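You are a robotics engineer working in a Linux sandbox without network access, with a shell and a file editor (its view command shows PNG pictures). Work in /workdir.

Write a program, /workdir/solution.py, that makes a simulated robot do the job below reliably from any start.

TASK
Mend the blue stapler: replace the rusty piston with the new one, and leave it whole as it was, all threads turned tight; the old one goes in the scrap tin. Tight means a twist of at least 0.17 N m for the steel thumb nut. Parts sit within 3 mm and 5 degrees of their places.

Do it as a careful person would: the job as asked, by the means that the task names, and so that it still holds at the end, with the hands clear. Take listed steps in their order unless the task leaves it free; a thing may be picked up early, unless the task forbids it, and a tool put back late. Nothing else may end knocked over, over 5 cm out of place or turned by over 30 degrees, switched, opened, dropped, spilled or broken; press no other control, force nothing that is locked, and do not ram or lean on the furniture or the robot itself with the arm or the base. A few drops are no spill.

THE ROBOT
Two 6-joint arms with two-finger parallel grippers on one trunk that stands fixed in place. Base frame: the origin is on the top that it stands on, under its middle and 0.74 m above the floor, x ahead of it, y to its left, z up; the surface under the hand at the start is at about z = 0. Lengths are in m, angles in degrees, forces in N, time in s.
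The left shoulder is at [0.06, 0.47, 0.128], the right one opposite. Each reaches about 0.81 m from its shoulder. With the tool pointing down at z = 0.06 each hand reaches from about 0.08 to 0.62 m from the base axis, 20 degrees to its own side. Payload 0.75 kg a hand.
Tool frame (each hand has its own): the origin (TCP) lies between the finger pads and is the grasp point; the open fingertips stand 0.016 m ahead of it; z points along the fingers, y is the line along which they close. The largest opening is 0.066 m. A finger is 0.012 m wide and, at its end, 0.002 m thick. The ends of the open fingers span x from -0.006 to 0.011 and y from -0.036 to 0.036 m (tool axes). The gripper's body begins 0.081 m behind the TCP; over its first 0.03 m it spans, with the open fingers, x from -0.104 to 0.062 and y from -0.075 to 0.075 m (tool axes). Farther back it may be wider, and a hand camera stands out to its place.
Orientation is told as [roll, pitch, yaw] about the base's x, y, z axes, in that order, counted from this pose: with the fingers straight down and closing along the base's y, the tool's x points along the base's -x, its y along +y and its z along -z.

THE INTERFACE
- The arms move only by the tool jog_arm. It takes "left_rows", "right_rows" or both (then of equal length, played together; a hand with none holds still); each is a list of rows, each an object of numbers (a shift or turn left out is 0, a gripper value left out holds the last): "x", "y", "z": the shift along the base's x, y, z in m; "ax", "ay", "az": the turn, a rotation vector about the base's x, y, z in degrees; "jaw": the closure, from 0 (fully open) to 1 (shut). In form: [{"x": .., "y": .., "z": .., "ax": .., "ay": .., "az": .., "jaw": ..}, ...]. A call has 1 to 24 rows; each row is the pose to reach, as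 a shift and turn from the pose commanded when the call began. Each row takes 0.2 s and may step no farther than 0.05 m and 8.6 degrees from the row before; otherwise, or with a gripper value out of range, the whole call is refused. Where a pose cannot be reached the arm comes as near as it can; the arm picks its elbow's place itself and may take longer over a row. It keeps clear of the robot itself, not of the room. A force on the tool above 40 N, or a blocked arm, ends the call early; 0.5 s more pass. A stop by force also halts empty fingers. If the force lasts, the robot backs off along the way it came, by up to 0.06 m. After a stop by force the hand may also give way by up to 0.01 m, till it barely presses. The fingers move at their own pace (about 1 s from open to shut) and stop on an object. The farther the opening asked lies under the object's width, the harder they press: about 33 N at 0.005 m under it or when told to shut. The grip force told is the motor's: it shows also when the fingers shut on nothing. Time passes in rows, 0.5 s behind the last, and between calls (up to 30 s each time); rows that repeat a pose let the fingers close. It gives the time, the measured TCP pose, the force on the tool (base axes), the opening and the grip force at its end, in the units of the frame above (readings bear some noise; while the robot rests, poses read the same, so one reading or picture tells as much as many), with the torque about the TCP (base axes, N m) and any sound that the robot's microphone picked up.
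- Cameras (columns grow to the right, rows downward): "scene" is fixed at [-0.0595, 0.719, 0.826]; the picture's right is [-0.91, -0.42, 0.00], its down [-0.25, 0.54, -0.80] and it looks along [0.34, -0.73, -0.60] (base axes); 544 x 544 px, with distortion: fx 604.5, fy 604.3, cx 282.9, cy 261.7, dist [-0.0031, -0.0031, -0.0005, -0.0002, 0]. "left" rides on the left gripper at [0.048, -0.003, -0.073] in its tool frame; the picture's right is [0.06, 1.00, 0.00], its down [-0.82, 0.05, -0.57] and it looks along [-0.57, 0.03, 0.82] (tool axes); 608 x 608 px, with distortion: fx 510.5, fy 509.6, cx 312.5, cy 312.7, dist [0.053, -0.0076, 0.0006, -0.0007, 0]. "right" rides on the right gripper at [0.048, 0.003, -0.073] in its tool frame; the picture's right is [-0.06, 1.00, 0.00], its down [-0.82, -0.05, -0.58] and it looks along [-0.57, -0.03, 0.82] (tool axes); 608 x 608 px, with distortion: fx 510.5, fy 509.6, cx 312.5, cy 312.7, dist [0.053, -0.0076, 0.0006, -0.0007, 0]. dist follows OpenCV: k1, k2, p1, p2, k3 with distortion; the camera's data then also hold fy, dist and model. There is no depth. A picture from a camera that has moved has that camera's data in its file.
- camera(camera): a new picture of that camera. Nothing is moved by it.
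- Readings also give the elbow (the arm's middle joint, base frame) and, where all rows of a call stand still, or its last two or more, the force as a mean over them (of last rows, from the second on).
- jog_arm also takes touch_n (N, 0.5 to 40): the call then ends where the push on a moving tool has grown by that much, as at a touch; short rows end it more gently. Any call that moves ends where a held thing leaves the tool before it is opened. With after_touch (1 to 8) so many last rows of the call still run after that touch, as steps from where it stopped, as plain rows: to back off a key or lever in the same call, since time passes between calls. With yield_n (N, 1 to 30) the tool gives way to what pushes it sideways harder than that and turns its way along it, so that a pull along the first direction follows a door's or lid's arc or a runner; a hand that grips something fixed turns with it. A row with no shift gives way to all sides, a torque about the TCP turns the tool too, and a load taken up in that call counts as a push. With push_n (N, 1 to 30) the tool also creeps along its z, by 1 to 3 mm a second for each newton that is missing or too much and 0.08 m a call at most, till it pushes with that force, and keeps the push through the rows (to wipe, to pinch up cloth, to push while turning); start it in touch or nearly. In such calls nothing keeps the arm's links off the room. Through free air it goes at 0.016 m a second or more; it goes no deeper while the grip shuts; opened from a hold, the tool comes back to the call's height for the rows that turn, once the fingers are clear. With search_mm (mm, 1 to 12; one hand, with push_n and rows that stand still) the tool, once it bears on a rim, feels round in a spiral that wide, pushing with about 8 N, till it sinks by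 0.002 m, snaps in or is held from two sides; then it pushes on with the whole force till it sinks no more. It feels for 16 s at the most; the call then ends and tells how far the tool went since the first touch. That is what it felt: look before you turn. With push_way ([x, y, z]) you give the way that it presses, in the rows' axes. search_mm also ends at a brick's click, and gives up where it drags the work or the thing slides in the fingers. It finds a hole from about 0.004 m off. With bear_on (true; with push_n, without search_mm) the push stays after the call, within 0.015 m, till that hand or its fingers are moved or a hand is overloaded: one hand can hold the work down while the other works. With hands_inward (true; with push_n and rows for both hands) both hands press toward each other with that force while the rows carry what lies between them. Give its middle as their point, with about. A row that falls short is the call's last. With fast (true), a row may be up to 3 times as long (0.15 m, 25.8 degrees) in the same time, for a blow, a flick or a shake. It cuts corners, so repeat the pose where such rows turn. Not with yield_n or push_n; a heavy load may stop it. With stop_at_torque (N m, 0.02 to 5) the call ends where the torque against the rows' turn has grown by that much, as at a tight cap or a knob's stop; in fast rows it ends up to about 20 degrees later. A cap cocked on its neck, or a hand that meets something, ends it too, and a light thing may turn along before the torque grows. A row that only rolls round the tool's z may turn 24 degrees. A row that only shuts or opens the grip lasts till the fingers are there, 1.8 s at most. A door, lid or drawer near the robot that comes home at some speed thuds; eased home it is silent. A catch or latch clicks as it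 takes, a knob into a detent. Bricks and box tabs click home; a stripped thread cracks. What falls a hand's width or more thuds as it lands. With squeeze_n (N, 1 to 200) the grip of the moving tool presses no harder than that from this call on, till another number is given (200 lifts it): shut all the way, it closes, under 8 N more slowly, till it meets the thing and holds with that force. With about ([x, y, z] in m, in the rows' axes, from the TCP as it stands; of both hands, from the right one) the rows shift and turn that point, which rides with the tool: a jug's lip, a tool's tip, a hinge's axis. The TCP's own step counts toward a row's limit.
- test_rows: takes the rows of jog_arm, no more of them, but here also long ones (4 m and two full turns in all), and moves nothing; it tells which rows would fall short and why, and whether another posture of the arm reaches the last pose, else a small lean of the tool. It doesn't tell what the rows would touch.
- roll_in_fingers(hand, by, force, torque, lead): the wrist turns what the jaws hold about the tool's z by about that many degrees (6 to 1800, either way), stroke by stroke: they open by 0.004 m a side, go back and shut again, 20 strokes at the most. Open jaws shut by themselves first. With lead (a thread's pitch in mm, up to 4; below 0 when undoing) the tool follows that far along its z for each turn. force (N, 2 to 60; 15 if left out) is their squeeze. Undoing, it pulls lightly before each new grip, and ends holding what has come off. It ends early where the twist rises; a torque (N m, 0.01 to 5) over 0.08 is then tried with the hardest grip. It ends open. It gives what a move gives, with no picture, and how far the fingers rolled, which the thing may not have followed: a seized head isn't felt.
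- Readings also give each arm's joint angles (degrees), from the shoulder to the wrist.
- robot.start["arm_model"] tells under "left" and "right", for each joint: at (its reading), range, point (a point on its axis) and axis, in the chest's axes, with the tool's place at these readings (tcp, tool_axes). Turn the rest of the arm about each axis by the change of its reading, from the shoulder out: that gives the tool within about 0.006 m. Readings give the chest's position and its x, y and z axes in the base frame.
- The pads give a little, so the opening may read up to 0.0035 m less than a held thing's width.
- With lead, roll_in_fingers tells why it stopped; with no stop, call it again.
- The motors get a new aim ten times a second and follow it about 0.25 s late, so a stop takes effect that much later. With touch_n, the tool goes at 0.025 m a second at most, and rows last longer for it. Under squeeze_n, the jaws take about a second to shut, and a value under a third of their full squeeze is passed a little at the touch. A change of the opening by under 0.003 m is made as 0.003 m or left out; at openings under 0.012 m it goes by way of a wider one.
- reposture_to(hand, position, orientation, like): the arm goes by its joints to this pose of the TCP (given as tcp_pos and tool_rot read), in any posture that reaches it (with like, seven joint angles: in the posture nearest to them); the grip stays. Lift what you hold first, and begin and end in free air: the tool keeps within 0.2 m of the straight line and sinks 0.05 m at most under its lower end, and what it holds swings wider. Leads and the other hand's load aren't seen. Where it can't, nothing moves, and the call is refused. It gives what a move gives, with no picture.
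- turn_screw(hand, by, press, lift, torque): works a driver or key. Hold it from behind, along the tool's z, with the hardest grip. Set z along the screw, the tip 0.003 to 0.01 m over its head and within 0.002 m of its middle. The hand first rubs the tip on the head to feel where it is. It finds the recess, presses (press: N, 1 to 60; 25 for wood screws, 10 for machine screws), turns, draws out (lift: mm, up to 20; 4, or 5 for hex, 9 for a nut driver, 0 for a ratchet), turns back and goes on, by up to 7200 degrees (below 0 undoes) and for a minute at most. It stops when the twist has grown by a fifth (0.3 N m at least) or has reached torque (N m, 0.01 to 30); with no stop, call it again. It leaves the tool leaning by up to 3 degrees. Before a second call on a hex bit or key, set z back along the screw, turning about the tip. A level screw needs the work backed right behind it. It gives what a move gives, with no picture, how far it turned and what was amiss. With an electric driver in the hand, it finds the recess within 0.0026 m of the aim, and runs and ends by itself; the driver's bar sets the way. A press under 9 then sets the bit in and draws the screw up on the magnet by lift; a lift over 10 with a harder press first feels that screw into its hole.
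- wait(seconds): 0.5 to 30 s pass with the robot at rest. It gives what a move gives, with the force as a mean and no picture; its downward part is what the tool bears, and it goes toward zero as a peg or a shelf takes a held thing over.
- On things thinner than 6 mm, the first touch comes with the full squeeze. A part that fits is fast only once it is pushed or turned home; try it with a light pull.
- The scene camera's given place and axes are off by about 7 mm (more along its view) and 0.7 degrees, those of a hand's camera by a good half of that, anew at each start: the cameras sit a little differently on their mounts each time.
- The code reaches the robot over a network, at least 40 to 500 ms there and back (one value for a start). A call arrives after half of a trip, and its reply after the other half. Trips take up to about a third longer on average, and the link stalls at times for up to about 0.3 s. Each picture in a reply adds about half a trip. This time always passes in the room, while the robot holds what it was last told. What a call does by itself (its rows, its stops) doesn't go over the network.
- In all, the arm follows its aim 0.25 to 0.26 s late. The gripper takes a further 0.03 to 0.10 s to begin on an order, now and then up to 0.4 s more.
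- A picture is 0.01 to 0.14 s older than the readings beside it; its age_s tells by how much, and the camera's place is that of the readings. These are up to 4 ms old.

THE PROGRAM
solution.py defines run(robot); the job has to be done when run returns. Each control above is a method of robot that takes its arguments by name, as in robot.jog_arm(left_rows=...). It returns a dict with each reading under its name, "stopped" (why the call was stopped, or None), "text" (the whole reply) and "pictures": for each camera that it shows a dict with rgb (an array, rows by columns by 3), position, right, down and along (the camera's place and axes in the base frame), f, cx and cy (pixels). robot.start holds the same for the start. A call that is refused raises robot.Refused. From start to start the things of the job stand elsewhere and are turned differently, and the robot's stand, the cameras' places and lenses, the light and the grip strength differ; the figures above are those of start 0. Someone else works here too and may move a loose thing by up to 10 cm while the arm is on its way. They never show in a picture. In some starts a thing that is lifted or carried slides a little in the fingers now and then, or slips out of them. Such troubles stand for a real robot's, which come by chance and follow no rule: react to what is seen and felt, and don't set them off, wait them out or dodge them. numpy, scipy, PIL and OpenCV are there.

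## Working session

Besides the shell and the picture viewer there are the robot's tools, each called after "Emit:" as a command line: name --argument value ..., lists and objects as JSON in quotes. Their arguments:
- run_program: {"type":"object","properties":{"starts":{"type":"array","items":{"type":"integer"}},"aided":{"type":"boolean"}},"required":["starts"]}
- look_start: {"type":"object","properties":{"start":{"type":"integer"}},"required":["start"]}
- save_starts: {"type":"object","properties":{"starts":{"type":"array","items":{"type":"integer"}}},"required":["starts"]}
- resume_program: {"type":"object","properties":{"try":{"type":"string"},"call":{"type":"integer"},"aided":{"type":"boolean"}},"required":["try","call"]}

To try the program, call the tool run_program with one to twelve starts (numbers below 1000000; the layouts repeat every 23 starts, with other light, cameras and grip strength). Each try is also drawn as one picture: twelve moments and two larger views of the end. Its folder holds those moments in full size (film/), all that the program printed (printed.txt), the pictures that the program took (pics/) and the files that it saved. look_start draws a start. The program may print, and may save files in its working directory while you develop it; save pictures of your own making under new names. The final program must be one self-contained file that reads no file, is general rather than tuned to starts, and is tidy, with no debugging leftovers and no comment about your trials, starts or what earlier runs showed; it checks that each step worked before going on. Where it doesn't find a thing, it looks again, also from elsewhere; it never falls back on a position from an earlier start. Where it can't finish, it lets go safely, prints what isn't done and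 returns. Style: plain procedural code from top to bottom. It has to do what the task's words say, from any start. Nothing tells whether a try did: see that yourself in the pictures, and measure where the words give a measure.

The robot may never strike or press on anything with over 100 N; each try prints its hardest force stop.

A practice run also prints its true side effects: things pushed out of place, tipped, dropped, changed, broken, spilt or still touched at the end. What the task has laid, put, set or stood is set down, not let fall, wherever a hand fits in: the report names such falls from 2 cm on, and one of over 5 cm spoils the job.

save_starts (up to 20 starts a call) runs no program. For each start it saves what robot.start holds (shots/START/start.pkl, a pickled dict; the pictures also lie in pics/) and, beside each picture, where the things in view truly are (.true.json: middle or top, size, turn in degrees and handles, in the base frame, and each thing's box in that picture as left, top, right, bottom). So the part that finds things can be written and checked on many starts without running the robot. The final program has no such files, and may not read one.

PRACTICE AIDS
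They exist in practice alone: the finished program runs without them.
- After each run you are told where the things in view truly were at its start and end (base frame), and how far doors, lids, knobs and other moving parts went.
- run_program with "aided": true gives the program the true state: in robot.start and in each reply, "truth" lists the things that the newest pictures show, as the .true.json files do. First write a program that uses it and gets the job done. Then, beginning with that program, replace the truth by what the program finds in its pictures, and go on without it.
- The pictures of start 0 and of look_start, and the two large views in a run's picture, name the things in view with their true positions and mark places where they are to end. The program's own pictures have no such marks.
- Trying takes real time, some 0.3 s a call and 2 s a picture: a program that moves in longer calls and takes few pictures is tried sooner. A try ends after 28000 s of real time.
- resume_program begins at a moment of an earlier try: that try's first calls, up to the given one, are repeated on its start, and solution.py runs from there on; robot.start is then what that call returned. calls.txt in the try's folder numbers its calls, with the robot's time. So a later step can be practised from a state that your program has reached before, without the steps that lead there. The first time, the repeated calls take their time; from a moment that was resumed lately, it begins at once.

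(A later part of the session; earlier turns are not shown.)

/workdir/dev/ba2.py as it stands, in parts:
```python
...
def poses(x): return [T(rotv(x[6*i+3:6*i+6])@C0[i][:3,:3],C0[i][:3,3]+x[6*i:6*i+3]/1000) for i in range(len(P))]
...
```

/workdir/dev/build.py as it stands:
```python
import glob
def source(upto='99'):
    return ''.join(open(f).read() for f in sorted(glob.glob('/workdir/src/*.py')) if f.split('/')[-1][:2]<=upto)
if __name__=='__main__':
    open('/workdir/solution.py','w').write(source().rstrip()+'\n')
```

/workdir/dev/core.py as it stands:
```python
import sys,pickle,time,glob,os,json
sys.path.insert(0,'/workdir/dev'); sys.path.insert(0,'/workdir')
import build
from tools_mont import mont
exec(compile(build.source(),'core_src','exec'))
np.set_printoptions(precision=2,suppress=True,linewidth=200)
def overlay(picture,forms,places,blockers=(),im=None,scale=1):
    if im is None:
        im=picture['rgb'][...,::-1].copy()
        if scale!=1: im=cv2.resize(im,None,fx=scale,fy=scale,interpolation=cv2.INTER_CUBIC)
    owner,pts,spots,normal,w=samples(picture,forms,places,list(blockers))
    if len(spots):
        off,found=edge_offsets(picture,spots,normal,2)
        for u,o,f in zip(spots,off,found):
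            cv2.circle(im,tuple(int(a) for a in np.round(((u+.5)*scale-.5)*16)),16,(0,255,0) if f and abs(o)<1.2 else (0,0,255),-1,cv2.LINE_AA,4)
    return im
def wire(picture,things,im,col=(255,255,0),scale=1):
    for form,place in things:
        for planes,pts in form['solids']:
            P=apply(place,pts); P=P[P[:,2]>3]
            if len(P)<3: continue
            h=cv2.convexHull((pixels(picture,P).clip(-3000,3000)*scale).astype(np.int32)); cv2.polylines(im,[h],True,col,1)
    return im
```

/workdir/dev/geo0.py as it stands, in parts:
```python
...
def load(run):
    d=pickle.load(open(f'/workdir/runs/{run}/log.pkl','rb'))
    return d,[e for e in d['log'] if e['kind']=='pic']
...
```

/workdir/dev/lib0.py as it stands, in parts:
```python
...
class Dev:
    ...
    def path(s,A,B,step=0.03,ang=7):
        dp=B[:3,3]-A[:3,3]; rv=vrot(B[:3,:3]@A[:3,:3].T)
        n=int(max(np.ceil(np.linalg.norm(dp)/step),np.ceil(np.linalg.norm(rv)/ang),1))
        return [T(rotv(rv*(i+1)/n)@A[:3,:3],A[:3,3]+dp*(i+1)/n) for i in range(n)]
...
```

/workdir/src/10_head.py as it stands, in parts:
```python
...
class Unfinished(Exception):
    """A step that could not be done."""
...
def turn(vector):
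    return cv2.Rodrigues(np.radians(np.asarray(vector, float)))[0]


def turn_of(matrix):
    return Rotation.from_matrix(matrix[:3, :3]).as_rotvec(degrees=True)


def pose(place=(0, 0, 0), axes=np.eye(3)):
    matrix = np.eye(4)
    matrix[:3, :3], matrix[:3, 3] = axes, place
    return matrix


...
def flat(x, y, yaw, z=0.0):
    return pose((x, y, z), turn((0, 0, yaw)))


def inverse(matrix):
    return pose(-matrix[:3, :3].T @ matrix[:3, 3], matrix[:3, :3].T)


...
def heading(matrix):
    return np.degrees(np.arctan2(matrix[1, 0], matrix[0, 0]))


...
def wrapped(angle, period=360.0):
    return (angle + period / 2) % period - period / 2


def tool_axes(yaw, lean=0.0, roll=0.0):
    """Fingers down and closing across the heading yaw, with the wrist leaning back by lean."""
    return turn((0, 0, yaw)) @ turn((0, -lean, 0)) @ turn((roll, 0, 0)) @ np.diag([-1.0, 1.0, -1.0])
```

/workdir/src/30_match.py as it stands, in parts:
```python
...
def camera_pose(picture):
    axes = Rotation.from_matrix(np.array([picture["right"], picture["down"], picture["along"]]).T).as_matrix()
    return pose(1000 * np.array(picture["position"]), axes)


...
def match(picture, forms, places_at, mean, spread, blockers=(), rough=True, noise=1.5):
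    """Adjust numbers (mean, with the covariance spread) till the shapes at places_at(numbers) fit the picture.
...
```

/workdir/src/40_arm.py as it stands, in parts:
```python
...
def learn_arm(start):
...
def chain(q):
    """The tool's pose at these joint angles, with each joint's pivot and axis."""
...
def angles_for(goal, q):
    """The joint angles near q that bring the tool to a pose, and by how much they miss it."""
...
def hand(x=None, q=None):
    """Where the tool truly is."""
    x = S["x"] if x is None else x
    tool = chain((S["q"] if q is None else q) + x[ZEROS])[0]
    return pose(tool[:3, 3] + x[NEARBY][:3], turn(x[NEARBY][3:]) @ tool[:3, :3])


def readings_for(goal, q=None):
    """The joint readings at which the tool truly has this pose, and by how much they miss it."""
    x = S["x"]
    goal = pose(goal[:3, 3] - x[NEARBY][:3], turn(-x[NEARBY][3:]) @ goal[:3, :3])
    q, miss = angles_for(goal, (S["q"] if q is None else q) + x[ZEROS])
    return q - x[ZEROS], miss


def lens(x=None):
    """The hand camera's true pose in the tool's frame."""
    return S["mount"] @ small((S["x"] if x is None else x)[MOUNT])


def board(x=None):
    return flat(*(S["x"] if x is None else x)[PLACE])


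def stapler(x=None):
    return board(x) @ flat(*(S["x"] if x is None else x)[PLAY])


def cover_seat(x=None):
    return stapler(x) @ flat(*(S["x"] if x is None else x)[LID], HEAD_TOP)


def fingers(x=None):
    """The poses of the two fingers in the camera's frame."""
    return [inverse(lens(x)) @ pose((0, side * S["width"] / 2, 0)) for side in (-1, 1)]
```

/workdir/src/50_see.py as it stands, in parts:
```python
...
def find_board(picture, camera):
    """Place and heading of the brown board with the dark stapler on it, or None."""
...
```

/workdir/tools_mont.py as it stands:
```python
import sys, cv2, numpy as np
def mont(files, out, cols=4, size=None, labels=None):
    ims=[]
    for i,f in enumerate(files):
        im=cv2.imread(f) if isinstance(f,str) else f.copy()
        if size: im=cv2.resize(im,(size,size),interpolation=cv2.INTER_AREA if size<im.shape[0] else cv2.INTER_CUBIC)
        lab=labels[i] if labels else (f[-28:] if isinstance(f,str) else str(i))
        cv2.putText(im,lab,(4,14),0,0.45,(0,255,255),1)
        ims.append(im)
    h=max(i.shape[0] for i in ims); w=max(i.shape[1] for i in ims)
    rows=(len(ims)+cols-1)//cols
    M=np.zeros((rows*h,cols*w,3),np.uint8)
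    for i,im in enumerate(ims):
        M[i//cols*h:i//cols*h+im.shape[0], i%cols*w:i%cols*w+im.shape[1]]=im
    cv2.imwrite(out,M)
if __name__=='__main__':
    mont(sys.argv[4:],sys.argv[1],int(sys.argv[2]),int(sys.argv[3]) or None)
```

```bash
cd /workdir; cat > src/45_move.py <<'EOF'
# ---------------------------------------------------------------- moving

# A joint comes to rest short of its aim by what it gives under the load and by its friction.
GIVE = np.array([0.15, -0.4, -0.8, -0.55, 0.3, 0.2])
DRAG = np.array([0.2, 0.85, 0.15, 0.15, 0.1, 0.2])


def note(reply):
    """Take in the readings of a reply."""
    axes = Rotation.from_euler("xyz", reply["right_tool_rot"], degrees=True).as_matrix() @ tool_axes(0)
    read = pose(1000 * np.array(reply["right_tcp_pos"]), axes)
    S["q"] = angles_for(read, np.array(reply["right_joint angles"])[JOINTS])[0]
    S["width"], S["force"] = 1000 * reply["right_width"], np.array(reply["right_force"])
    return reply


def between(start, end, step=30.0, angle=7.0):
    """Evenly spaced poses on the straight way to end."""
    shift, about = end[:3, 3] - start[:3, 3], turn_of(end @ inverse(start))
    count = int(max(np.linalg.norm(shift) / step, np.linalg.norm(about) / angle)) + 1
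    return [pose(start[:3, 3] + shift * k / count, turn(about * k / count) @ start[:3, :3]) for k in range(1, count + 1)]


def play(poses, opening=None, **options):
    """Command the tool through poses as the motors read them, with the jaws at an opening."""
    for first in range(0, len(poses), 24):
        start, part = chain(S["aim"])[0], poses[first:first + 24]
        steps = [np.r_[(p[:3, 3] - start[:3, 3]) / 1000, turn_of(p @ inverse(start))] for p in part]
        rows = [dict(zip(("x", "y", "z", "ax", "ay", "az"), step.tolist())) for step in steps]
        if opening is not None:
            rows = [dict(row, jaw=float(np.clip(1 - opening / 66, 0, 1))) for row in rows]
        reply = note(S["robot"].jog_arm(right_rows=rows, **options))
        if reply["stopped"]:
            S["aim"] = S["q"] + S["give"]
            return reply
        for p in part:
            S["aim"] = angles_for(p, S["aim"])[0]
    return reply


def jaws(opening, **options):
    return play([chain(S["aim"])[0]], opening, **options)


def pause(seconds=0.5):
    return note(S["robot"].wait(seconds=seconds))


def angles_along(goal):
    """The joint readings for a goal and the way that each joint turns last when going straight there."""
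    q, way = S["q"], np.zeros(6)
    for place in between(hand(), goal):
        before, (q, miss) = q, readings_for(place, q)
        way = np.clip(way + (q - before) / DRAG / 2, -1, 1)
    if miss > 1 or (q < S["limits"][:, 0] + 1).any() or (q > S["limits"][:, 1] - 1).any():
        raise Unfinished("a place is out of reach")
    return q, way


def move(goal, opening=None, step=30.0, **options):
    """Go straight to a true pose."""
    q, way = angles_along(goal)
    end = chain(q + S["give"] + way * DRAG)[0]
    return play(between(chain(S["aim"])[0], end, step) + [end], opening, **options)


EOF
cat >> src/50_see.py <<'EOF'
def snapshot():
    """A picture of the hand camera with the arm at rest. What was known of the nearby error fades with the way gone."""
    pause()
    picture = S["robot"].camera(camera="right")["pictures"]["right"]
    drift()
    return picture


def drift():
    way = inverse(S["seen from"]) @ chain(S["q"])[0]
    kept = np.ones(len(DOUBT))
    kept[NEARBY] = np.exp(-np.linalg.norm(way[:3, 3]) / 150 - np.linalg.norm(turn_of(way)) / 40 - 0.02)
    S["x"], S["seen from"] = S["x"] * kept, chain(S["q"])[0]
    S["spread"] = S["spread"] * np.outer(kept, kept) + np.diag((1 - kept ** 2) * DOUBT ** 2)


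def eye(x=None):
    """What takes places in the base frame to the hand camera's frame."""
    return inverse(hand(x) @ lens(x))


def fixtures(x=None):
    """The things whose places belong to the calibration, as shapes with their poses."""
    found = [(BOARD, board(x)), (STAPLER, stapler(x))]
    if S["cover on"]:
        found.append((COVER, cover_seat(x)))
    return found + [(NUT, stapler(x) @ flat(*STUDS[k], 0, COVER_TOP)) for k in S["nuts on"]]


def screens():
    """The fingers as they hide things from the hand camera."""
    return list(zip(FINGER_BODIES, fingers()))


def fit_fingers(picture):
    S["x"], S["spread"], share, _ = match(picture, FINGER_EDGES, fingers, S["x"], S["spread"])
    return share.min() > 0.5


def fit_fixtures(picture):
    """Improve the calibration by a picture; tells whether it fitted."""
    def places_at(x):
        view = eye(x)
        return [view @ place for _, place in fixtures(x)]

    x, spread, share, amount = match(picture, [form for form, _ in fixtures()], places_at, S["x"], S["spread"], screens())
    S["fit"] = share, amount
    if amount.sum() < 20 or share @ amount / amount.sum() < 0.5:
        return False
    S["x"], S["spread"] = x, spread
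    return True


EOF
cat > dev/t_cal.py <<'EOF'
from core import *
from geo0 import load
run=sys.argv[1]
d,pics=load(run); learn_arm(d['start']); S.update({'cover on':True,'nuts on':[0,1]})
p=d['start']['pictures']['scene']; S['x'][PLACE]=find_board(p,camera_pose(p)); print(S['x'][PLACE])
pics=[dict(pic=d['start']['pictures']['right'],r=d['start'],cam='right')]+pics
ims=[]
for i,e in enumerate(pics):
    if e['cam']!='right': continue
    p=e['pic']; note(e['r']); S['q']=angles_for(camera_pose(p)@inverse(S['mount']),S['q'])[0]; drift()
    t=time.time()
    if i<2: print('fingers',fit_fingers(p),S['x'][MOUNT],np.sqrt(np.diag(S['spread']))[MOUNT])
    h0=inverse(board())@hand()
    ok=fit_fixtures(p)
    h1=inverse(board())@hand()
    print(i,ok,S['fit'][0],S['fit'][1].round(),'Z',S['x'][ZEROS],'P',S['x'][PLACE],'N',S['x'][NEARBY][:3],'d',h1[:3,3]-h0[:3,3],'%.1f'%(time.time()-t))
    f=fixtures(); ims.append(overlay(p,[a for a,b in f],[eye()@b for a,b in f],screens()))
print(S['x'][MOUNT],S['x'][PLAY],S['x'][LID],np.sqrt(np.diag(S['spread'])))
mont(ims[:12],'/workdir/tmp/m.png',4,450)
EOF
cd dev; python3 t_cal.py 004_start0; python3 t_cal.py 004_start13
```

```text
[327.9755 -39.5223  -0.3634]
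fingers True [ 1.163   0.3473 -7.0806 -0.1108  0.0055 -0.3537] [0.3167 0.3268 0.1715 0.181  0.1678 0.0728]
0 True [0.9865 0.4108 0.     0.     0.    ] [127.  12.   0.   0.   0.] Z [-0.6032 -0.1015 -0.1028 -0.8715 -0.2939  1.7547] P [325.6663 -36.1103  -0.0933] N [ 0.0079 -0.0116 -0.0094] d [ 4.9477 -7.443   0.9807] 0.4
fingers True [ 1.1927  0.3042 -7.0544 -0.1303 -0.0092 -0.3543] [0.2286 0.236  0.1219 0.1311 0.1213 0.0514]
1 True [0.9831 0.931  0.9293 0.     1.    ] [106.  29.  30.   0.  35.] Z [-0.4171 -0.0223 -0.1878 -0.6681 -0.3228  2.234 ] P [326.2361 -33.7162  -0.3413] N [-0.0414 -0.0611 -0.0535] d [-1.2723 -0.7953 -0.2423] 0.3
2 True [1. 0. 1. 0. 1.] [46.  0. 35.  0.  4.] Z [-0.3551 -0.0008 -0.2255 -0.6085 -0.2899  2.4087] P [326.208  -33.1916  -0.435 ] N [-0.1321 -0.058  -0.064 ] d [-0.5762 -0.0726 -0.0798] 0.2
3 True [1.     0.6842 0.9621 1.     1.    ] [46. 19. 53. 46. 48.] Z [-0.3948  0.0994 -0.3428 -0.6316 -0.269   2.2827] P [326.486  -33.2019  -0.3679] N [ 0.0833  0.0251 -0.1195] d [ 0.4249  0.1379 -0.3039] 0.2
4 True [1.     0.     0.9739 0.7462 1.    ] [20.  3. 72. 17. 50.] Z [-0.378   0.0517 -0.3186 -0.6406 -0.2664  2.2943] P [326.4055 -33.2177  -0.3903] N [-0.038   0.016   0.2165] d [-0.1775 -0.0539  0.5638] 0.2
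5 True [0.983  1.     0.9889 0.9617 1.    ] [55.  4. 77. 39. 48.] Z [-0.3815  0.0801 -0.3446 -0.6319 -0.2284  2.2999] P [326.3285 -33.1896  -0.3953] N [ 0.182   0.141  -0.0949] d [ 0.2612  0.1038 -0.2616] 0.2
6 True [0.9655 0.     0.922  0.9628 0.    ] [29.  0. 51. 47.  0.] Z [-0.3638  0.0853 -0.3524 -0.6352 -0.211   2.349 ] P [326.2672 -33.1952  -0.4293] N [ 0.0469  0.3004 -0.13  ] d [-0.1848  0.2588 -0.0843] 0.2
7 True [1. 0. 1. 1. 0.] [55.  0. 41. 49.  0.] Z [-0.3515  0.0903 -0.3633 -0.6575 -0.1739  2.3926] P [326.1651 -33.2216  -0.4497] N [ 0.1462  0.0489 -0.0709] d [ 0.1276 -0.116  -0.0434] 0.2
8 True [0.9878 0.9545 0.9084 1.     1.    ] [82. 22. 87. 33. 55.] Z [-0.3482  0.1055 -0.3886 -0.6669 -0.1568  2.4116] P [326.1438 -33.254   -0.4579] N [0.2595 0.2855 0.0129] d [0.2364 0.3247 0.0512] 0.3
9 True [1.     0.9    0.9765 1.     1.    ] [85. 40. 66. 26. 37.] Z [-0.3449  0.111  -0.3967 -0.6724 -0.1565  2.4247] P [326.1471 -33.209   -0.4696] N [ 0.3609  0.0691 -0.0011] d [ 0.195  -0.1545 -0.0112] 0.3
10 True [0.9575 0.     0.9389 1.     0.9656] [23.  0. 49. 28.  8.] Z [-0.3108  0.0906 -0.3628 -0.6955 -0.1803  2.5257] P [326.0945 -33.1989  -0.5291] N [-0.2305  0.2399 -0.0828] d [-0.5294  0.2031 -0.0999] 0.2
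11 True [0.     0.     0.8811 0.9583 0.7854] [ 0.  0. 71. 23.  4.] Z [-0.2825  0.1118 -0.4111 -0.6982 -0.177   2.6355] P [326.0531 -32.9384  -0.5965] N [-0.0795  0.0871  0.171 ] d [-0.1569 -0.0217  0.3334] 0.2
12 True [1. 0. 0. 0. 0.] [51.  0.  0.  0.  0.] Z [-0.2815  0.1079 -0.4082 -0.7    -0.1738  2.6308] P [326.0739 -32.9625  -0.586 ] N [-0.1944  0.0021  0.0718] d [-0.2512 -0.0111  0.0732] 0.2
13 False [0. 0. 0. 0. 0.] [0. 0. 0. 0. 0.] Z [-0.2815  0.1079 -0.4082 -0.7    -0.1738  2.6308] P [326.0739 -32.9625  -0.586 ] N [-0.0949  0.001   0.035 ] d [0. 0. 0.] 0.0
14 True [0.9751 0.5    0.     0.     0.    ] [115.   6.   0.   0.   0.] Z [-0.2833  0.0976 -0.3887 -0.7085 -0.1921  2.6325] P [326.1064 -33.014   -0.5811] N [-0.0013  0.1201 -0.1133] d [-0.004   0.1392 -0.1551] 0.2
15 True [0.9808 0.6429 0.     0.     0.    ] [136.  14.   0.   0.   0.] Z [-0.2902  0.1097 -0.4091 -0.7086 -0.1802  2.597 ] P [326.1923 -33.0188  -0.5511] N [-0.3327  0.0625  0.1741] d [-0.4997  0.0404  0.2734] 0.2
16 True [0.9574 0.25   0.     0.     0.    ] [141.   8.   0.   0.   0.] Z [-0.2875  0.083  -0.3635 -0.7217 -0.2009  2.5919] P [326.1766 -33.1123  -0.5474] N [-0.2559  0.0778 -0.219 ] d [-0.2525  0.0374 -0.3545] 0.2
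17 True [0.8829 0.     0.     0.     0.    ] [102.   0.   0.   0.   0.] Z [-0.2819  0.0914 -0.3682 -0.7327 -0.229   2.5989] P [326.2785 -33.0884  -0.5387] N [-0.412   0.5646 -0.2392] d [-0.4925  0.6648 -0.1942] 0.2
18 True [0.9744 0.7574 0.     0.     0.    ] [156.  45.   0.   0.   0.] Z [-0.272   0.0667 -0.3349 -0.7542 -0.2348  2.6115] P [326.1924 -33.2414  -0.5457] N [-0.1261  0.2499 -0.0654] d [-0.089   0.2592 -0.06  ] 0.2
19 True [0.8542 0.     0.     0.     0.    ] [137.   0.   0.   0.   0.] Z [-0.2699  0.0494 -0.3092 -0.7685 -0.2506  2.6099] P [326.2164 -33.2755  -0.5411] N [-0.3102 -0.0601 -0.1482] d [-0.3937 -0.1135 -0.1694] 0.2
20 True [0.9892 0.7895 0.     0.     0.    ] [51. 38.  0.  0.  0.] Z [-0.2726  0.0552 -0.3181 -0.7671 -0.2521  2.6019] P [326.231  -33.2663  -0.5361] N [0.0811 0.1161 0.0132] d [0.1052 0.1571 0.032 ] 0.2
21 True [0.9924 0.6889 0.     0.     0.    ] [79. 45.  0.  0.  0.] Z [-0.2792  0.0602 -0.3304 -0.7655 -0.2441  2.5824] P [326.2165 -33.3041  -0.5275] N [0.2678 0.3923 0.2566] d [0.3061 0.4446 0.2832] 0.2
22 True [0.9797 0.8664 0.9894 0.5959 0.9307] [49. 30. 29.  8.  9.] Z [-0.2712  0.0647 -0.3316 -0.7664 -0.2625  2.6004] P [326.2501 -33.2186  -0.5333] N [-0.2616  0.206  -0.0792] d [-0.4337  0.0891 -0.1636] 0.2
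23 True [0.9803 0.755  0.9802 0.9279 1.    ] [82. 56. 47. 22. 24.] Z [-0.2743  0.0545 -0.3188 -0.7647 -0.2709  2.5953] P [326.2135 -33.2271  -0.5339] N [ 0.2861 -0.0406 -0.0006] d [ 0.3698 -0.0954  0.0173] 0.2
24 True [0.9752 0.7923 0.9803 0.9427 1.    ] [65. 52. 47. 22. 24.] Z [-0.2729  0.0545 -0.3201 -0.7618 -0.2696  2.5944] P [326.1895 -33.2007  -0.5324] N [ 0.2206 -0.1031  0.028 ] d [-0.0546 -0.0808  0.0348] 0.1
25 True [0.9883 0.7799 0.9641 1.     1.    ] [49. 45. 37. 10. 24.] Z [-0.2734  0.0538 -0.3199 -0.7606 -0.2686  2.5935] P [326.1792 -33.2019  -0.5322] N [ 0.1994 -0.1018  0.0818] d [-0.0093 -0.0042  0.0583] 0.1
26 True [0.962  0.8085 0.9505 0.     1.    ] [49. 47. 27.  0. 24.] Z [-0.2744  0.0496 -0.3152 -0.7604 -0.2688  2.595 ] P [326.1601 -33.2107  -0.5333] N [ 0.2941 -0.2095  0.1604] d [ 0.118  -0.1246  0.0859] 0.1
27 True [0.9835 0.812  0.     0.     0.    ] [61. 53.  0.  0.  0.] Z [-0.2749  0.0485 -0.3142 -0.759  -0.2691  2.5945] P [326.147  -33.2013  -0.5327] N [ 0.2994 -0.2382  0.1732] d [ 0.0214 -0.0445  0.0179] 0.1
28 True [0.9861 0.825  0.9621 0.9427 1.    ] [82. 56. 47. 22. 24.] Z [-0.2745  0.0466 -0.3121 -0.758  -0.2702  2.5954] P [326.1296 -33.1863  -0.532 ] N [ 0.3228 -0.3274  0.1818] d [ 0.0398 -0.1121  0.0157] 0.1
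[ 0.9405  0.4876 -7.1135 -0.0274  0.1275 -0.3645] [ 0.0102 -0.0022 -0.052 ] [ 0.0405  0.0497 -0.0134] [0.7173 0.1118 0.1443 0.055  0.0718 0.1157 0.1523 0.1081 0.1023 0.0556 0.0756 0.051  0.3025 0.3202 0.2497 0.0639 0.0633 0.0622 5.4746 3.3659 0.7191 0.0734 0.0927 0.037  0.0336 0.0481 0.0781]
[365.5135 -33.2535  -0.09  ]
fingers True [ 1.8261 -1.7136  8.3174  0.2045  0.0384 -0.1365] [0.3439 0.3306 0.1443 0.2123 0.2035 0.0782]
0 True [0.9853 0.808  0.     0.     0.    ] [134.  31.   0.   0.   0.] Z [ 0.1337 -0.1608 -0.0252  2.1385  0.6554 -1.2409] P [368.2834 -27.0792  -0.3417] N [-0.0094 -0.021   0.0632] d [-8.4619 -2.2664  1.1669] 0.3
fingers True [ 1.8538 -1.6763  8.3048  0.2307  0.0206 -0.147 ] [0.2569 0.247  0.1035 0.1593 0.1522 0.0556]
1 True [0.993  0.8824 0.9195 0.     1.    ] [94. 34. 34.  0. 35.] Z [-0.5537  0.015  -0.218   2.3431  0.6716 -2.5175] P [367.6303 -26.8152   0.2878] N [ 0.0182 -0.1416 -0.068 ] d [ 3.2132 -3.0421 -0.5478] 0.3
2 True [1. 0. 1. 0. 1.] [48.  0. 34.  0.  9.] Z [-0.5113 -0.0299 -0.182   2.3038  0.6689 -2.4446] P [367.4855 -27.149    0.2482] N [0.0831 0.2229 0.0981] d [-0.0184  0.6639  0.3551] 0.2
3 True [1.  0.8 1.  1.  1. ] [40. 20. 54. 50. 54.] Z [-0.537   0.0938 -0.3074  2.2336  0.7032 -2.5492] P [367.9458 -27.1296   0.3062] N [ 0.0438 -0.0667 -0.2192] d [ 0.113  -0.2463 -0.7652] 0.2
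4 True [0.9583 0.75   0.9846 0.     1.    ] [24.  4. 65.  0. 62.] Z [-0.5387  0.0979 -0.3237  2.2455  0.7004 -2.5775] P [367.9781 -26.9862   0.3039] N [-0.0396  0.0382 -0.0588] d [-0.0811 -0.0051  0.1221] 0.2
5 True [0.9629 1.     0.9871 1.     1.    ] [53.  5. 78. 44. 44.] Z [-0.5544  0.1399 -0.3607  2.2111  0.7372 -2.6146] P [367.9886 -27.2048   0.3352] N [ 0.318   0.1587 -0.3146] d [ 0.5513  0.2367 -0.5179] 0.2
6 True [1.     0.     0.9792 0.9626 0.    ] [31.  0. 48. 52.  0.] Z [-0.5442  0.1352 -0.3458  2.2091  0.7434 -2.5903] P [367.9109 -27.1422   0.3178] N [ 0.1925 -0.1321 -0.4002] d [-0.071  -0.3041 -0.2395] 0.2
7 True [1. 0. 1. 1. 0.] [56.  0. 39. 53.  0.] Z [-0.5431  0.1181 -0.3196  2.1678  0.7223 -2.5786] P [367.9038 -27.2164   0.3245] N [ 0.3646 -0.1217 -0.0832] d [ 0.3865 -0.07    0.0954] 0.2
8 True [0.9888 0.95   0.9558 1.     0.9663] [89. 20. 91. 35. 59.] Z [-0.5457  0.1607 -0.3906  2.1872  0.7574 -2.575 ] P [367.8386 -27.1892   0.3198] N [ 0.8357  0.2376 -0.0989] d [ 0.7756  0.3853 -0.052 ] 0.2
9 True [0.9794 0.8947 0.9727 1.     1.    ] [97. 38. 69. 27. 40.] Z [-0.5414  0.165  -0.4016  2.1775  0.7626 -2.5645] P [367.8472 -27.159    0.3132] N [ 0.7029 -0.021   0.0345] d [ 0.099  -0.2114  0.1233] 0.2
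10 True [1.     0.     0.9666 1.     0.873 ] [21.  0. 53. 31.  6.] Z [-0.5194  0.0468 -0.1929  2.1794  0.6781 -2.5074] P [367.5347 -27.291    0.2726] N [-0.0789 -0.1996 -0.3559] d [-0.4346 -0.6302 -0.6692] 0.2
11 True [0.     0.     0.8205 0.77   0.7084] [ 0.  0. 79. 17. 16.] Z [-0.5081  0.0282 -0.1519  2.2177  0.63   -2.4626] P [367.3743 -27.093    0.2391] N [ 0.14  -0.149 -0.495] d [ 0.0919 -0.3175 -0.6006] 0.2
12 True [1. 0. 0. 0. 0.] [51.  0.  0.  0.  0.] Z [-0.5092  0.0152 -0.1387  2.2078  0.6263 -2.4548] P [367.3978 -27.1562   0.2441] N [-0.0742 -0.0115  0.1668] d [-0.1212 -0.0033  0.247 ] 0.2
13 False [0. 0. 0. 0. 0.] [0. 0. 0. 0. 0.] Z [-0.5092  0.0152 -0.1387  2.2078  0.6263 -2.4548] P [367.3978 -27.1562   0.2441] N [-0.0362 -0.0056  0.0813] d [0. 0. 0.] 0.0
14 True [0.9762 0.8718 0.     0.     0.    ] [105.  39.   0.   0.   0.] Z [-0.511   0.0122 -0.1355  2.2034  0.616  -2.4595] P [367.4328 -27.1463   0.2467] N [-0.0509 -0.0495  0.056 ] d [-0.0519 -0.0617  0.0414] 0.2
15 True [0.9827 0.6667 0.     0.     0.    ] [151.  15.   0.   0.   0.] Z [-0.5144  0.0346 -0.1734  2.2101  0.6385 -2.4663] P [367.4498 -27.1593   0.2513] N [-0.0221  0.2005  0.2418] d [0.0386 0.2937 0.2942] 0.2
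16 True [0.9487 0.5    0.     0.     0.    ] [117.   8.   0.   0.   0.] Z [-0.5122  0.0263 -0.1596  2.2075  0.6319 -2.4649] P [367.4423 -27.1877   0.2482] N [-0.0384  0.2929 -0.0347] d [-0.0508  0.2306 -0.1416] 0.2
17 True [0.8884 0.     0.     0.     0.    ] [108.   0.   0.   0.   0.] Z [-0.507   0.0286 -0.1669  2.2271  0.6356 -2.4336] P [367.395  -27.1154   0.2314] N [-0.001   0.1013 -0.2055] d [ 0.1146  0.0023 -0.1974] 0.2
18 True [0.9579 0.7818 0.     0.     0.    ] [143.  49.   0.   0.   0.] Z [-0.4948  0.0208 -0.1633  2.2117  0.6307 -2.4164] P [367.3281 -27.1549   0.2163] N [0.3005 0.2441 0.335 ] d [0.4194 0.3036 0.389 ] 0.2
19 True [0.9873 0.     0.     0.     0.    ] [140.   0.   0.   0.   0.] Z [-0.4896  0.0155 -0.1453  2.2052  0.6203 -2.3982] P [367.2879 -27.2101   0.2065] N [ 0.2424  0.3877 -0.6479] d [ 0.2653  0.4261 -0.7207] 0.2
20 True [0.9617 0.7027 1.     0.     0.    ] [55. 37.  1.  0.  0.] Z [-0.4896  0.0151 -0.1441  2.2054  0.6214 -2.3987] P [367.2795 -27.2141   0.2059] N [ 0.0189  0.0293 -0.0602] d [ 0.0093  0.0021 -0.0261] 0.2
21 True [0.9765 0.7111 0.     0.     0.    ] [70. 45.  0.  0.  0.] Z [-0.4865 -0.0025 -0.1219  2.1955  0.6186 -2.3956] P [367.1774 -27.2515   0.2016] N [ 0.5012 -0.1853  0.0981] d [ 0.5663 -0.2514  0.1209] 0.2
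22 True [0.9615 0.9697 0.9717 0.9888 0.9846] [52. 33. 32.  9. 10.] Z [-0.4843 -0.0164 -0.0971  2.2012  0.6075 -2.3875] P [367.1088 -27.2657   0.1962] N [ 0.1436 -0.0746 -0.3789] d [ 0.0097 -0.0957 -0.4592] 0.2
23 True [0.9771 0.7148 0.9396 0.9425 1.    ] [93. 56. 51. 23. 26.] Z [-0.4826 -0.0151 -0.0968  2.2021  0.6051 -2.3912] P [367.1192 -27.237    0.1929] N [-0.1355 -0.0914 -0.2675] d [-0.1726 -0.0967 -0.2184] 0.2
24 True [0.9746 0.7142 0.9408 0.9426 1.    ] [84. 56. 51. 23. 26.] Z [-0.48   -0.0166 -0.096   2.2034  0.6059 -2.388 ] P [367.0992 -27.2021   0.1923] N [-0.2515 -0.3399 -0.2334] d [-0.1252 -0.283   0.0336] 0.1
25 True [0.9715 0.8217 0.9236 0.9426 1.    ] [58. 45. 48. 23. 26.] Z [-0.4798 -0.0172 -0.0957  2.2042  0.606  -2.388 ] P [367.0942 -27.1929   0.1922] N [-0.2657 -0.3712 -0.1809] d [-0.0198 -0.0489  0.0502] 0.1
26 True [1.     0.8919 0.9344 0.     1.    ] [49. 37. 32.  0. 23.] Z [-0.4797 -0.017  -0.0961  2.2045  0.6061 -2.3884] P [367.0915 -27.1925   0.1928] N [-0.2922 -0.3192 -0.1575] d [-0.0319  0.0458  0.0195] 0.1
27 True [0.9303 0.8542 0.     0.     0.    ] [57. 48.  0.  0.  0.] Z [-0.4808 -0.019  -0.0931  2.2038  0.6056 -2.3899] P [367.073  -27.2084   0.1945] N [-0.1169 -0.2678 -0.1518] d [0.187  0.0467 0.0005] 0.1
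28 True [0.9824 0.786  0.9115 0.9426 1.    ] [93. 56. 51. 23. 26.] Z [-0.4809 -0.0209 -0.0913  2.2043  0.6054 -2.3889] P [367.0568 -27.2013   0.1952] N [-0.0689 -0.3317 -0.053 ] d [ 0.0549 -0.0841  0.0988] 0.1
[ 1.7276 -1.558   8.2751  0.3112  0.0937 -0.1536] [ 0.0624 -0.0088 -0.0419] [ 0.0436  0.0213 -0.0167] [0.7064 0.1006 0.1361 0.0551 0.0716 0.1147 0.1443 0.0986 0.0889 0.0566 0.0794 0.0553 0.2877 0.3061 0.2362 0.0611 0.0617 0.0612 5.4677 3.8093 0.7079 0.0707 0.0869 0.0344 0.0299 0.0438 0.0704]
```

```bash
cd /workdir; cat > dev/harness.py <<'EOF'
import core, pickle, copy, numpy as np, traceback
from core import S
LOG=[]
class Logged:
    def __init__(s,robot,n=0,quiet=False): s._r=robot; s.n=n; s.start=robot.start; s.Refused=robot.Refused; s.last=robot.start; s.quiet=quiet; s.truth=None
    def __getattr__(s,name):
        f=getattr(s._r,name)
        def g(**kw):
            s.n+=1
            r=f(**kw)
            if name=='camera':
                s.truth=r.get('truth')
                LOG.append(dict(n=s.n,pic={k:v for k,v in r['pictures'][kw['camera']].items()},cam=kw['camera'],truth=r.get('truth'),S=state(),r=s.last))
            else:
                if 'right_tcp_pos' in r: s.last={k:v for k,v in r.items() if k!='pictures'}
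                extra=[l for l in r['text'].split('\n') if not l.startswith(('left_','right_','chest','clock')) and 'joints allow' not in l and l.strip()]
                if extra and not s.quiet: print('   !',s.n,name,r.get('clock'),extra)
            return r
        return g
def state(): return copy.deepcopy({k:v for k,v in S.items() if k!='robot'})
def checkpoint(name):
    pickle.dump((state(),S['robot'].n),open(f'ck_{name}.pkl','wb')); print('CHECKPOINT',name,S['robot'].n)
def restore(robot,run,name):
    st,n=pickle.load(open(f'/workdir/runs/{run}/ck_{name}.pkl','rb')); S.update(st); S['robot']=Logged(robot,n)
def dump(): pickle.dump(LOG,open('log.pkl','wb'))
def tell(tag=''):
    r=S['robot'].last; h=core.inverse(core.stapler())@core.hand()
    print(tag,'#%d t%.0f'%(S['robot'].n,r['clock']),'p',h[:3,3].round(1),'tilt',np.degrees(h[:2,2]).round(1),'yaw %.1f'%core.wrapped(core.heading(h)+180),'w %.1f g %.1f'%(S['width'],r['right_gripper_force']),'F',r['right_force'],'M',r['right_ft_torque'],'lead',(S['aim']-S['q']).round(2))
def truths(*names):
    for o in S['robot'].truth or []:
        if any(n in o['name'] for n in names): print('    T',o['name'],o.get('centre'),o.get('yaw'),o.get('tilt'),o.get('size'))
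EOF
cat > solution.py <<'EOF'
import sys; sys.path.insert(0,'/workdir/dev')
from core import *
from harness import *
def at(x,y,z,yaw,lean=0,roll=0): return stapler()@pose((x,y,z),tool_axes(yaw,lean,roll))
def look(tag=''):
    p=snapshot(); h0=inverse(board())@hand(); ok=fit_fixtures(p); h1=inverse(board())@hand()
    print('look',tag,ok,S['fit'][0].round(2),S['fit'][1].round(),'d',(h1[:3,3]-h0[:3,3]).round(2))
    m=inverse(chain(S['q'])[0])@camera_pose(p); print('    mount',m[:3,3].round(2))
    return p
def settle(goal,back,n=4):
    for k in range(n):
        q,_=readings_for(goal)
        aim=q+S['give']-np.sign(back)*DRAG
        if k==0: corr=np.zeros(6)
        aim=aim+corr
        play([chain(aim+back*u)[0] for u in (1,1,.66,.33,0,0,0)]); pause()
        e=q-S['q']; corr+=e
        print('  settle',k,e.round(2),(goal[:3,3]-hand()[:3,3]).round(2))
def run(robot):
    S['robot']=Logged(robot); st=robot.start
    try:
        learn_arm(st); S.update({'cover on':True,'nuts on':[0,1],'give':GIVE.copy()})
        S['aim']=S['q']+S['give']
        p=st['pictures']['scene']; S['x'][PLACE]=find_board(p,camera_pose(p))
        p=snapshot(); print(fit_fingers(p),fit_fixtures(p)); tell()
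        for g in [(-30,-130,310,0,10),(-20,-70,270,60,15),(0,-30,250,90,18),(-10,-34,240,20,15),(0,-34,225,60,0)]:
            move(at(*g)); tell('moved'); look()
        back=np.array([-1,-3,-1,1,-1.5,1.])
        settle(at(0,-34,225,60,0),back)
        settle(at(0,-34,225,60,10),back)
        settle(at(0,-34,225,60,10),back*[1,1,-1,1,-1,1])
        settle(at(0,-34,215,60,0),back)
        look(); checkpoint('hover')
        move(at(3*0.5,-34+3*.87,203,60,0),step=5); tell('down'); look(); checkpoint('down')
        jaws(0,squeeze_n=15); tell('shut'); look()
        jaws(36); tell('open')
        r=note(S['robot'].roll_in_fingers(hand='right',by=-360,lead=-1.0)); tell('rolled'); print(r['text']); look(); truths('nut')
        r=note(S['robot'].roll_in_fingers(hand='right',by=-360,lead=-1.0,torque=0.6)); tell('rolled');  look(); truths('nut')
        checkpoint('rolled')
    finally:
        dump()
EOF
```

```text
(no output)
```

Emit:
run_program --starts '[0]' --aided true

```text
start 0: the program crashed; ended at 34 s after 26 calls; force stops 0; side effects: none; picture: runs/007_start0/film.png
truly, at the start (base frame, m): new piston middle [0.36, -0.289, 0.062], turned -90.0 degrees; stapler head cover middle [0.32, -0.03, 0.169], turned -90.0 degrees; steel thumb nut middle [0.32, 0.004, 0.188], turned -90.0 degrees; steel thumb nut middle [0.32, -0.064, 0.188], turned -90.0 degrees; scrap tin top [0.225, -0.315, 0.016], turned -90.0 degrees; scrap tin middle [0.225, -0.315, 0.025], turned -90.0 degrees; seat foam middle [0.48, 0.6, 0.032]; clamped air stapler middle [0.32, -0.099, 0.103], turned -90.0 degrees; bare seat pad middle [0.48, 0.6, 0.008], turned -94.0 degrees; service board middle [0.3, -0.08, 0.031], turned -90.0 degrees; pliers middle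 [0.571, 0.305, 0.008], turned -2.0 degrees
truly, at the end (base frame, m): new piston middle [0.36, -0.289, 0.062], turned -90.0 degrees; stapler head cover middle [0.32, -0.03, 0.169], turned -90.0 degrees; steel thumb nut middle [0.32, 0.004, 0.188], turned -90.0 degrees; steel thumb nut middle [0.32, -0.064, 0.188], turned -90.0 degrees; scrap tin top [0.225, -0.315, 0.016], turned -90.0 degrees; clamped air stapler middle [0.32, -0.099, 0.103], turned -90.0 degrees; service board middle [0.3, -0.08, 0.031], turned -90.0 degrees; stapler leaflet middle [0.581, -0.11, 0.133], turned -95.0 degrees; scrap tin middle [0.225, -0.315, 0.025], turned -90.0 degrees; seat foam middle [0.48, 0.6, 0.032]; tape measure middle [0.524, 0.194, 0.033], turned -96.0 degrees; bare seat pad middle [0.48, 0.6, 0.008], turned -94.0 degrees; pliers middle [0.571, 0.305, 0.008], turned -2.0 degrees
t [ 9.3 -0.5] yaw 0.3 w 66.0 g 0.0 F [-1.6, -3.4, -2.2] M [-0.06, 0.09, 0.02] lead [ 0.66  0.   -1.25 -1.05  0.18  0.84]
look  True [0.94 0.   0.81 0.   0.98] [90.  0. 30.  0. 29.] d [-1.13 -0.16 -0.48]
    mount [ 47.4    2.79 -73.84]
moved #6 t9 p [-19.1 -68.2 265.8] tilt [ 7.  11.9] yaw 60.1 w 66.0 g 0.0 F [-0.9, -1.0, 1.4] M [-0.14, 0.01, -0.03] lead [-0.18 -0.57  0.01 -0.19 -0.5  -0.01]
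look  True [1.   0.94 0.94 0.98 0.96] [79. 17. 61. 24. 32.] d [-0.41 -0.84  0.48]
    mount [ 47.92   2.55 -74.04]
moved #9 t12 p [  0.7 -29.1 243.2] tilt [-0.3 16.3] yaw 90.1 w 66.0 g 0.0 F [-3.6, -3.9, -2.7] M [0.06, -0.08, -0.01] lead [-0.34 -0.65 -0.34  0.34 -0.4  -0.22]
look  True [0.99 0.86 0.98 1.   1.  ] [94. 14. 83. 29. 49.] d [ 0.4  -0.13 -0.38]
    mount [ 47.71   2.57 -73.99]
moved #12 t16 p [-10.7 -33.4 238.9] tilt [14.1  5. ] yaw 20.4 w 66.0 g 0.0 F [-2.4, -3.0, -1.4] M [0.04, 0.03, 0.03] lead [ 0.17 -0.23 -1.18 -0.52  0.62  0.52]
look  True [0.96 0.33 0.92 0.   1.  ] [19.  3. 78.  0. 43.] d [-0.46  0.27  0.24]
    mount [ 47.52   2.41 -73.97]
moved #15 t20 p [  0.6 -32.6 218.3] tilt [-0.4 -1.1] yaw 60.1 w 66.0 g 0.0 F [-3.7, -4.9, -3.4] M [0.06, -0.07, -0.02] lead [-0.2  -0.76 -0.27 -0.1  -0.23  0.03]
look  True [1.   0.97 0.94 1.   1.  ] [73. 36. 80. 37. 52.] d [ 0.23 -0.08 -0.4 ]
    mount [ 47.97   2.67 -74.13]
  settle 0 [-0.19 -1.06  0.69  0.38 -0.48  0.22] [-0.75 -1.73  5.41]
  settle 1 [-0.01 -0.15  0.51  0.08 -0.34  0.04] [-0.34 -0.21 -1.4 ]
  settle 2 [ 0.04 -0.01 -0.14 -0.1  -0.04 -0.14] [0.26 0.38 0.81]
  settle 3 [ 0.03  0.19 -0.33  0.06  0.47  0.19] [-0.65 -0.12  0.09]
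Traceback (most recent call last):
  File "solution.py", line 30, in run
    settle(at(0,-34,225,60,10),back)
    ~~~~~~^^^^^^^^^^^^^^^^^^^^^^^^^^
  File "solution.py", line 16, in settle
    play([chain(aim+back*u)[0] for u in (1,1,.66,.33,0,0,0)]); pause()
    ~~~~^^^^^^^^^^^^^^^^^^^^^^^^^^^^^^^^^^^^^^^^^^^^^^^^^^^^^
  File "core_src", line 457, in play
  File "/workdir/dev/harness.py", line 10, in g
    r=f(**kw)
Refused: row 1 steps farther than a row can; nothing moved
```

```bash
cd /workdir; python3 - <<'EOF'
s=open('src/45_move.py').read()
s=s.replace('''    for first in range(0, len(poses), 24):
''','''    poses = [p for a, b in zip([chain(S["aim"])[0]] + poses, poses) for p in between(a, b, 45, 8)]
    for first in range(0, len(poses), 24):
''')
open('src/45_move.py','w').write(s)
EOF
cat > dev/common.py <<'EOF'
from core import *
from harness import *
def at(x,y,z,yaw,lean=0,roll=0): return stapler()@pose((x,y,z),tool_axes(yaw,lean,roll))
def look(tag=''):
    p=snapshot(); h0=inverse(board())@hand(); ok=fit_fixtures(p); h1=inverse(board())@hand()
    print('look',tag,'#',S['robot'].n,ok,S['fit'][0].round(2),S['fit'][1].round(),'d',(h1[:3,3]-h0[:3,3]).round(2))
    return p
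def begin(robot):
    S['robot']=Logged(robot); st=robot.start
    learn_arm(st); S.update({'cover on':True,'nuts on':[0,1],'give':GIVE.copy()})
    p=st['pictures']['scene']; S['x'][PLACE]=find_board(p,camera_pose(p))
    p=snapshot(); print(fit_fingers(p),fit_fixtures(p)); tell()
    for g in [(-30,-130,310,0,10),(-20,-70,270,60,15),(0,-30,250,90,18),(-10,-34,240,20,15)]:
        move(at(*g)); tell('moved'); look()
EOF
cat > solution.py <<'EOF'
import sys; sys.path.insert(0,'/workdir/dev')
from common import *
def run(robot):
    try:
        begin(robot)
        goal=at(0,-34,235,60,12); move(goal); tell()
        aim=S['aim'].copy()
        for name,back,prof in [('a',[-1,-3,-1.5,1.5,-2,1.],(1,1,0,0)),('b',[-1,-3,-1.5,1.5,-2,1.],(1,1,.66,.33,0,0)),('c',[-2,-4,-3,3,-4,3.],(1,1,0,0)),('d',[1,-3,1.5,-1.5,2,-1.],(1,1,0,0)),('e',[1,-3,1.5,-1.5,2,-1.],(1,1,.66,.33,0,0))]:
            E=[];P=[]
            for k in range(6):
                d=np.random.uniform(-.15,.15,6)
                play([chain(aim+d+np.array(back)*u)[0] for u in prof]); q1=S['q']; pause()
                E.append(S['aim']-S['q']); P.append(S['q']-q1)
            print(name,'mean',np.mean(E,0).round(2),'sd',np.std(E,0).round(2),'creep',np.mean(P,0).round(2))
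    finally:
        dump()
EOF
```

```text
(no output)
```

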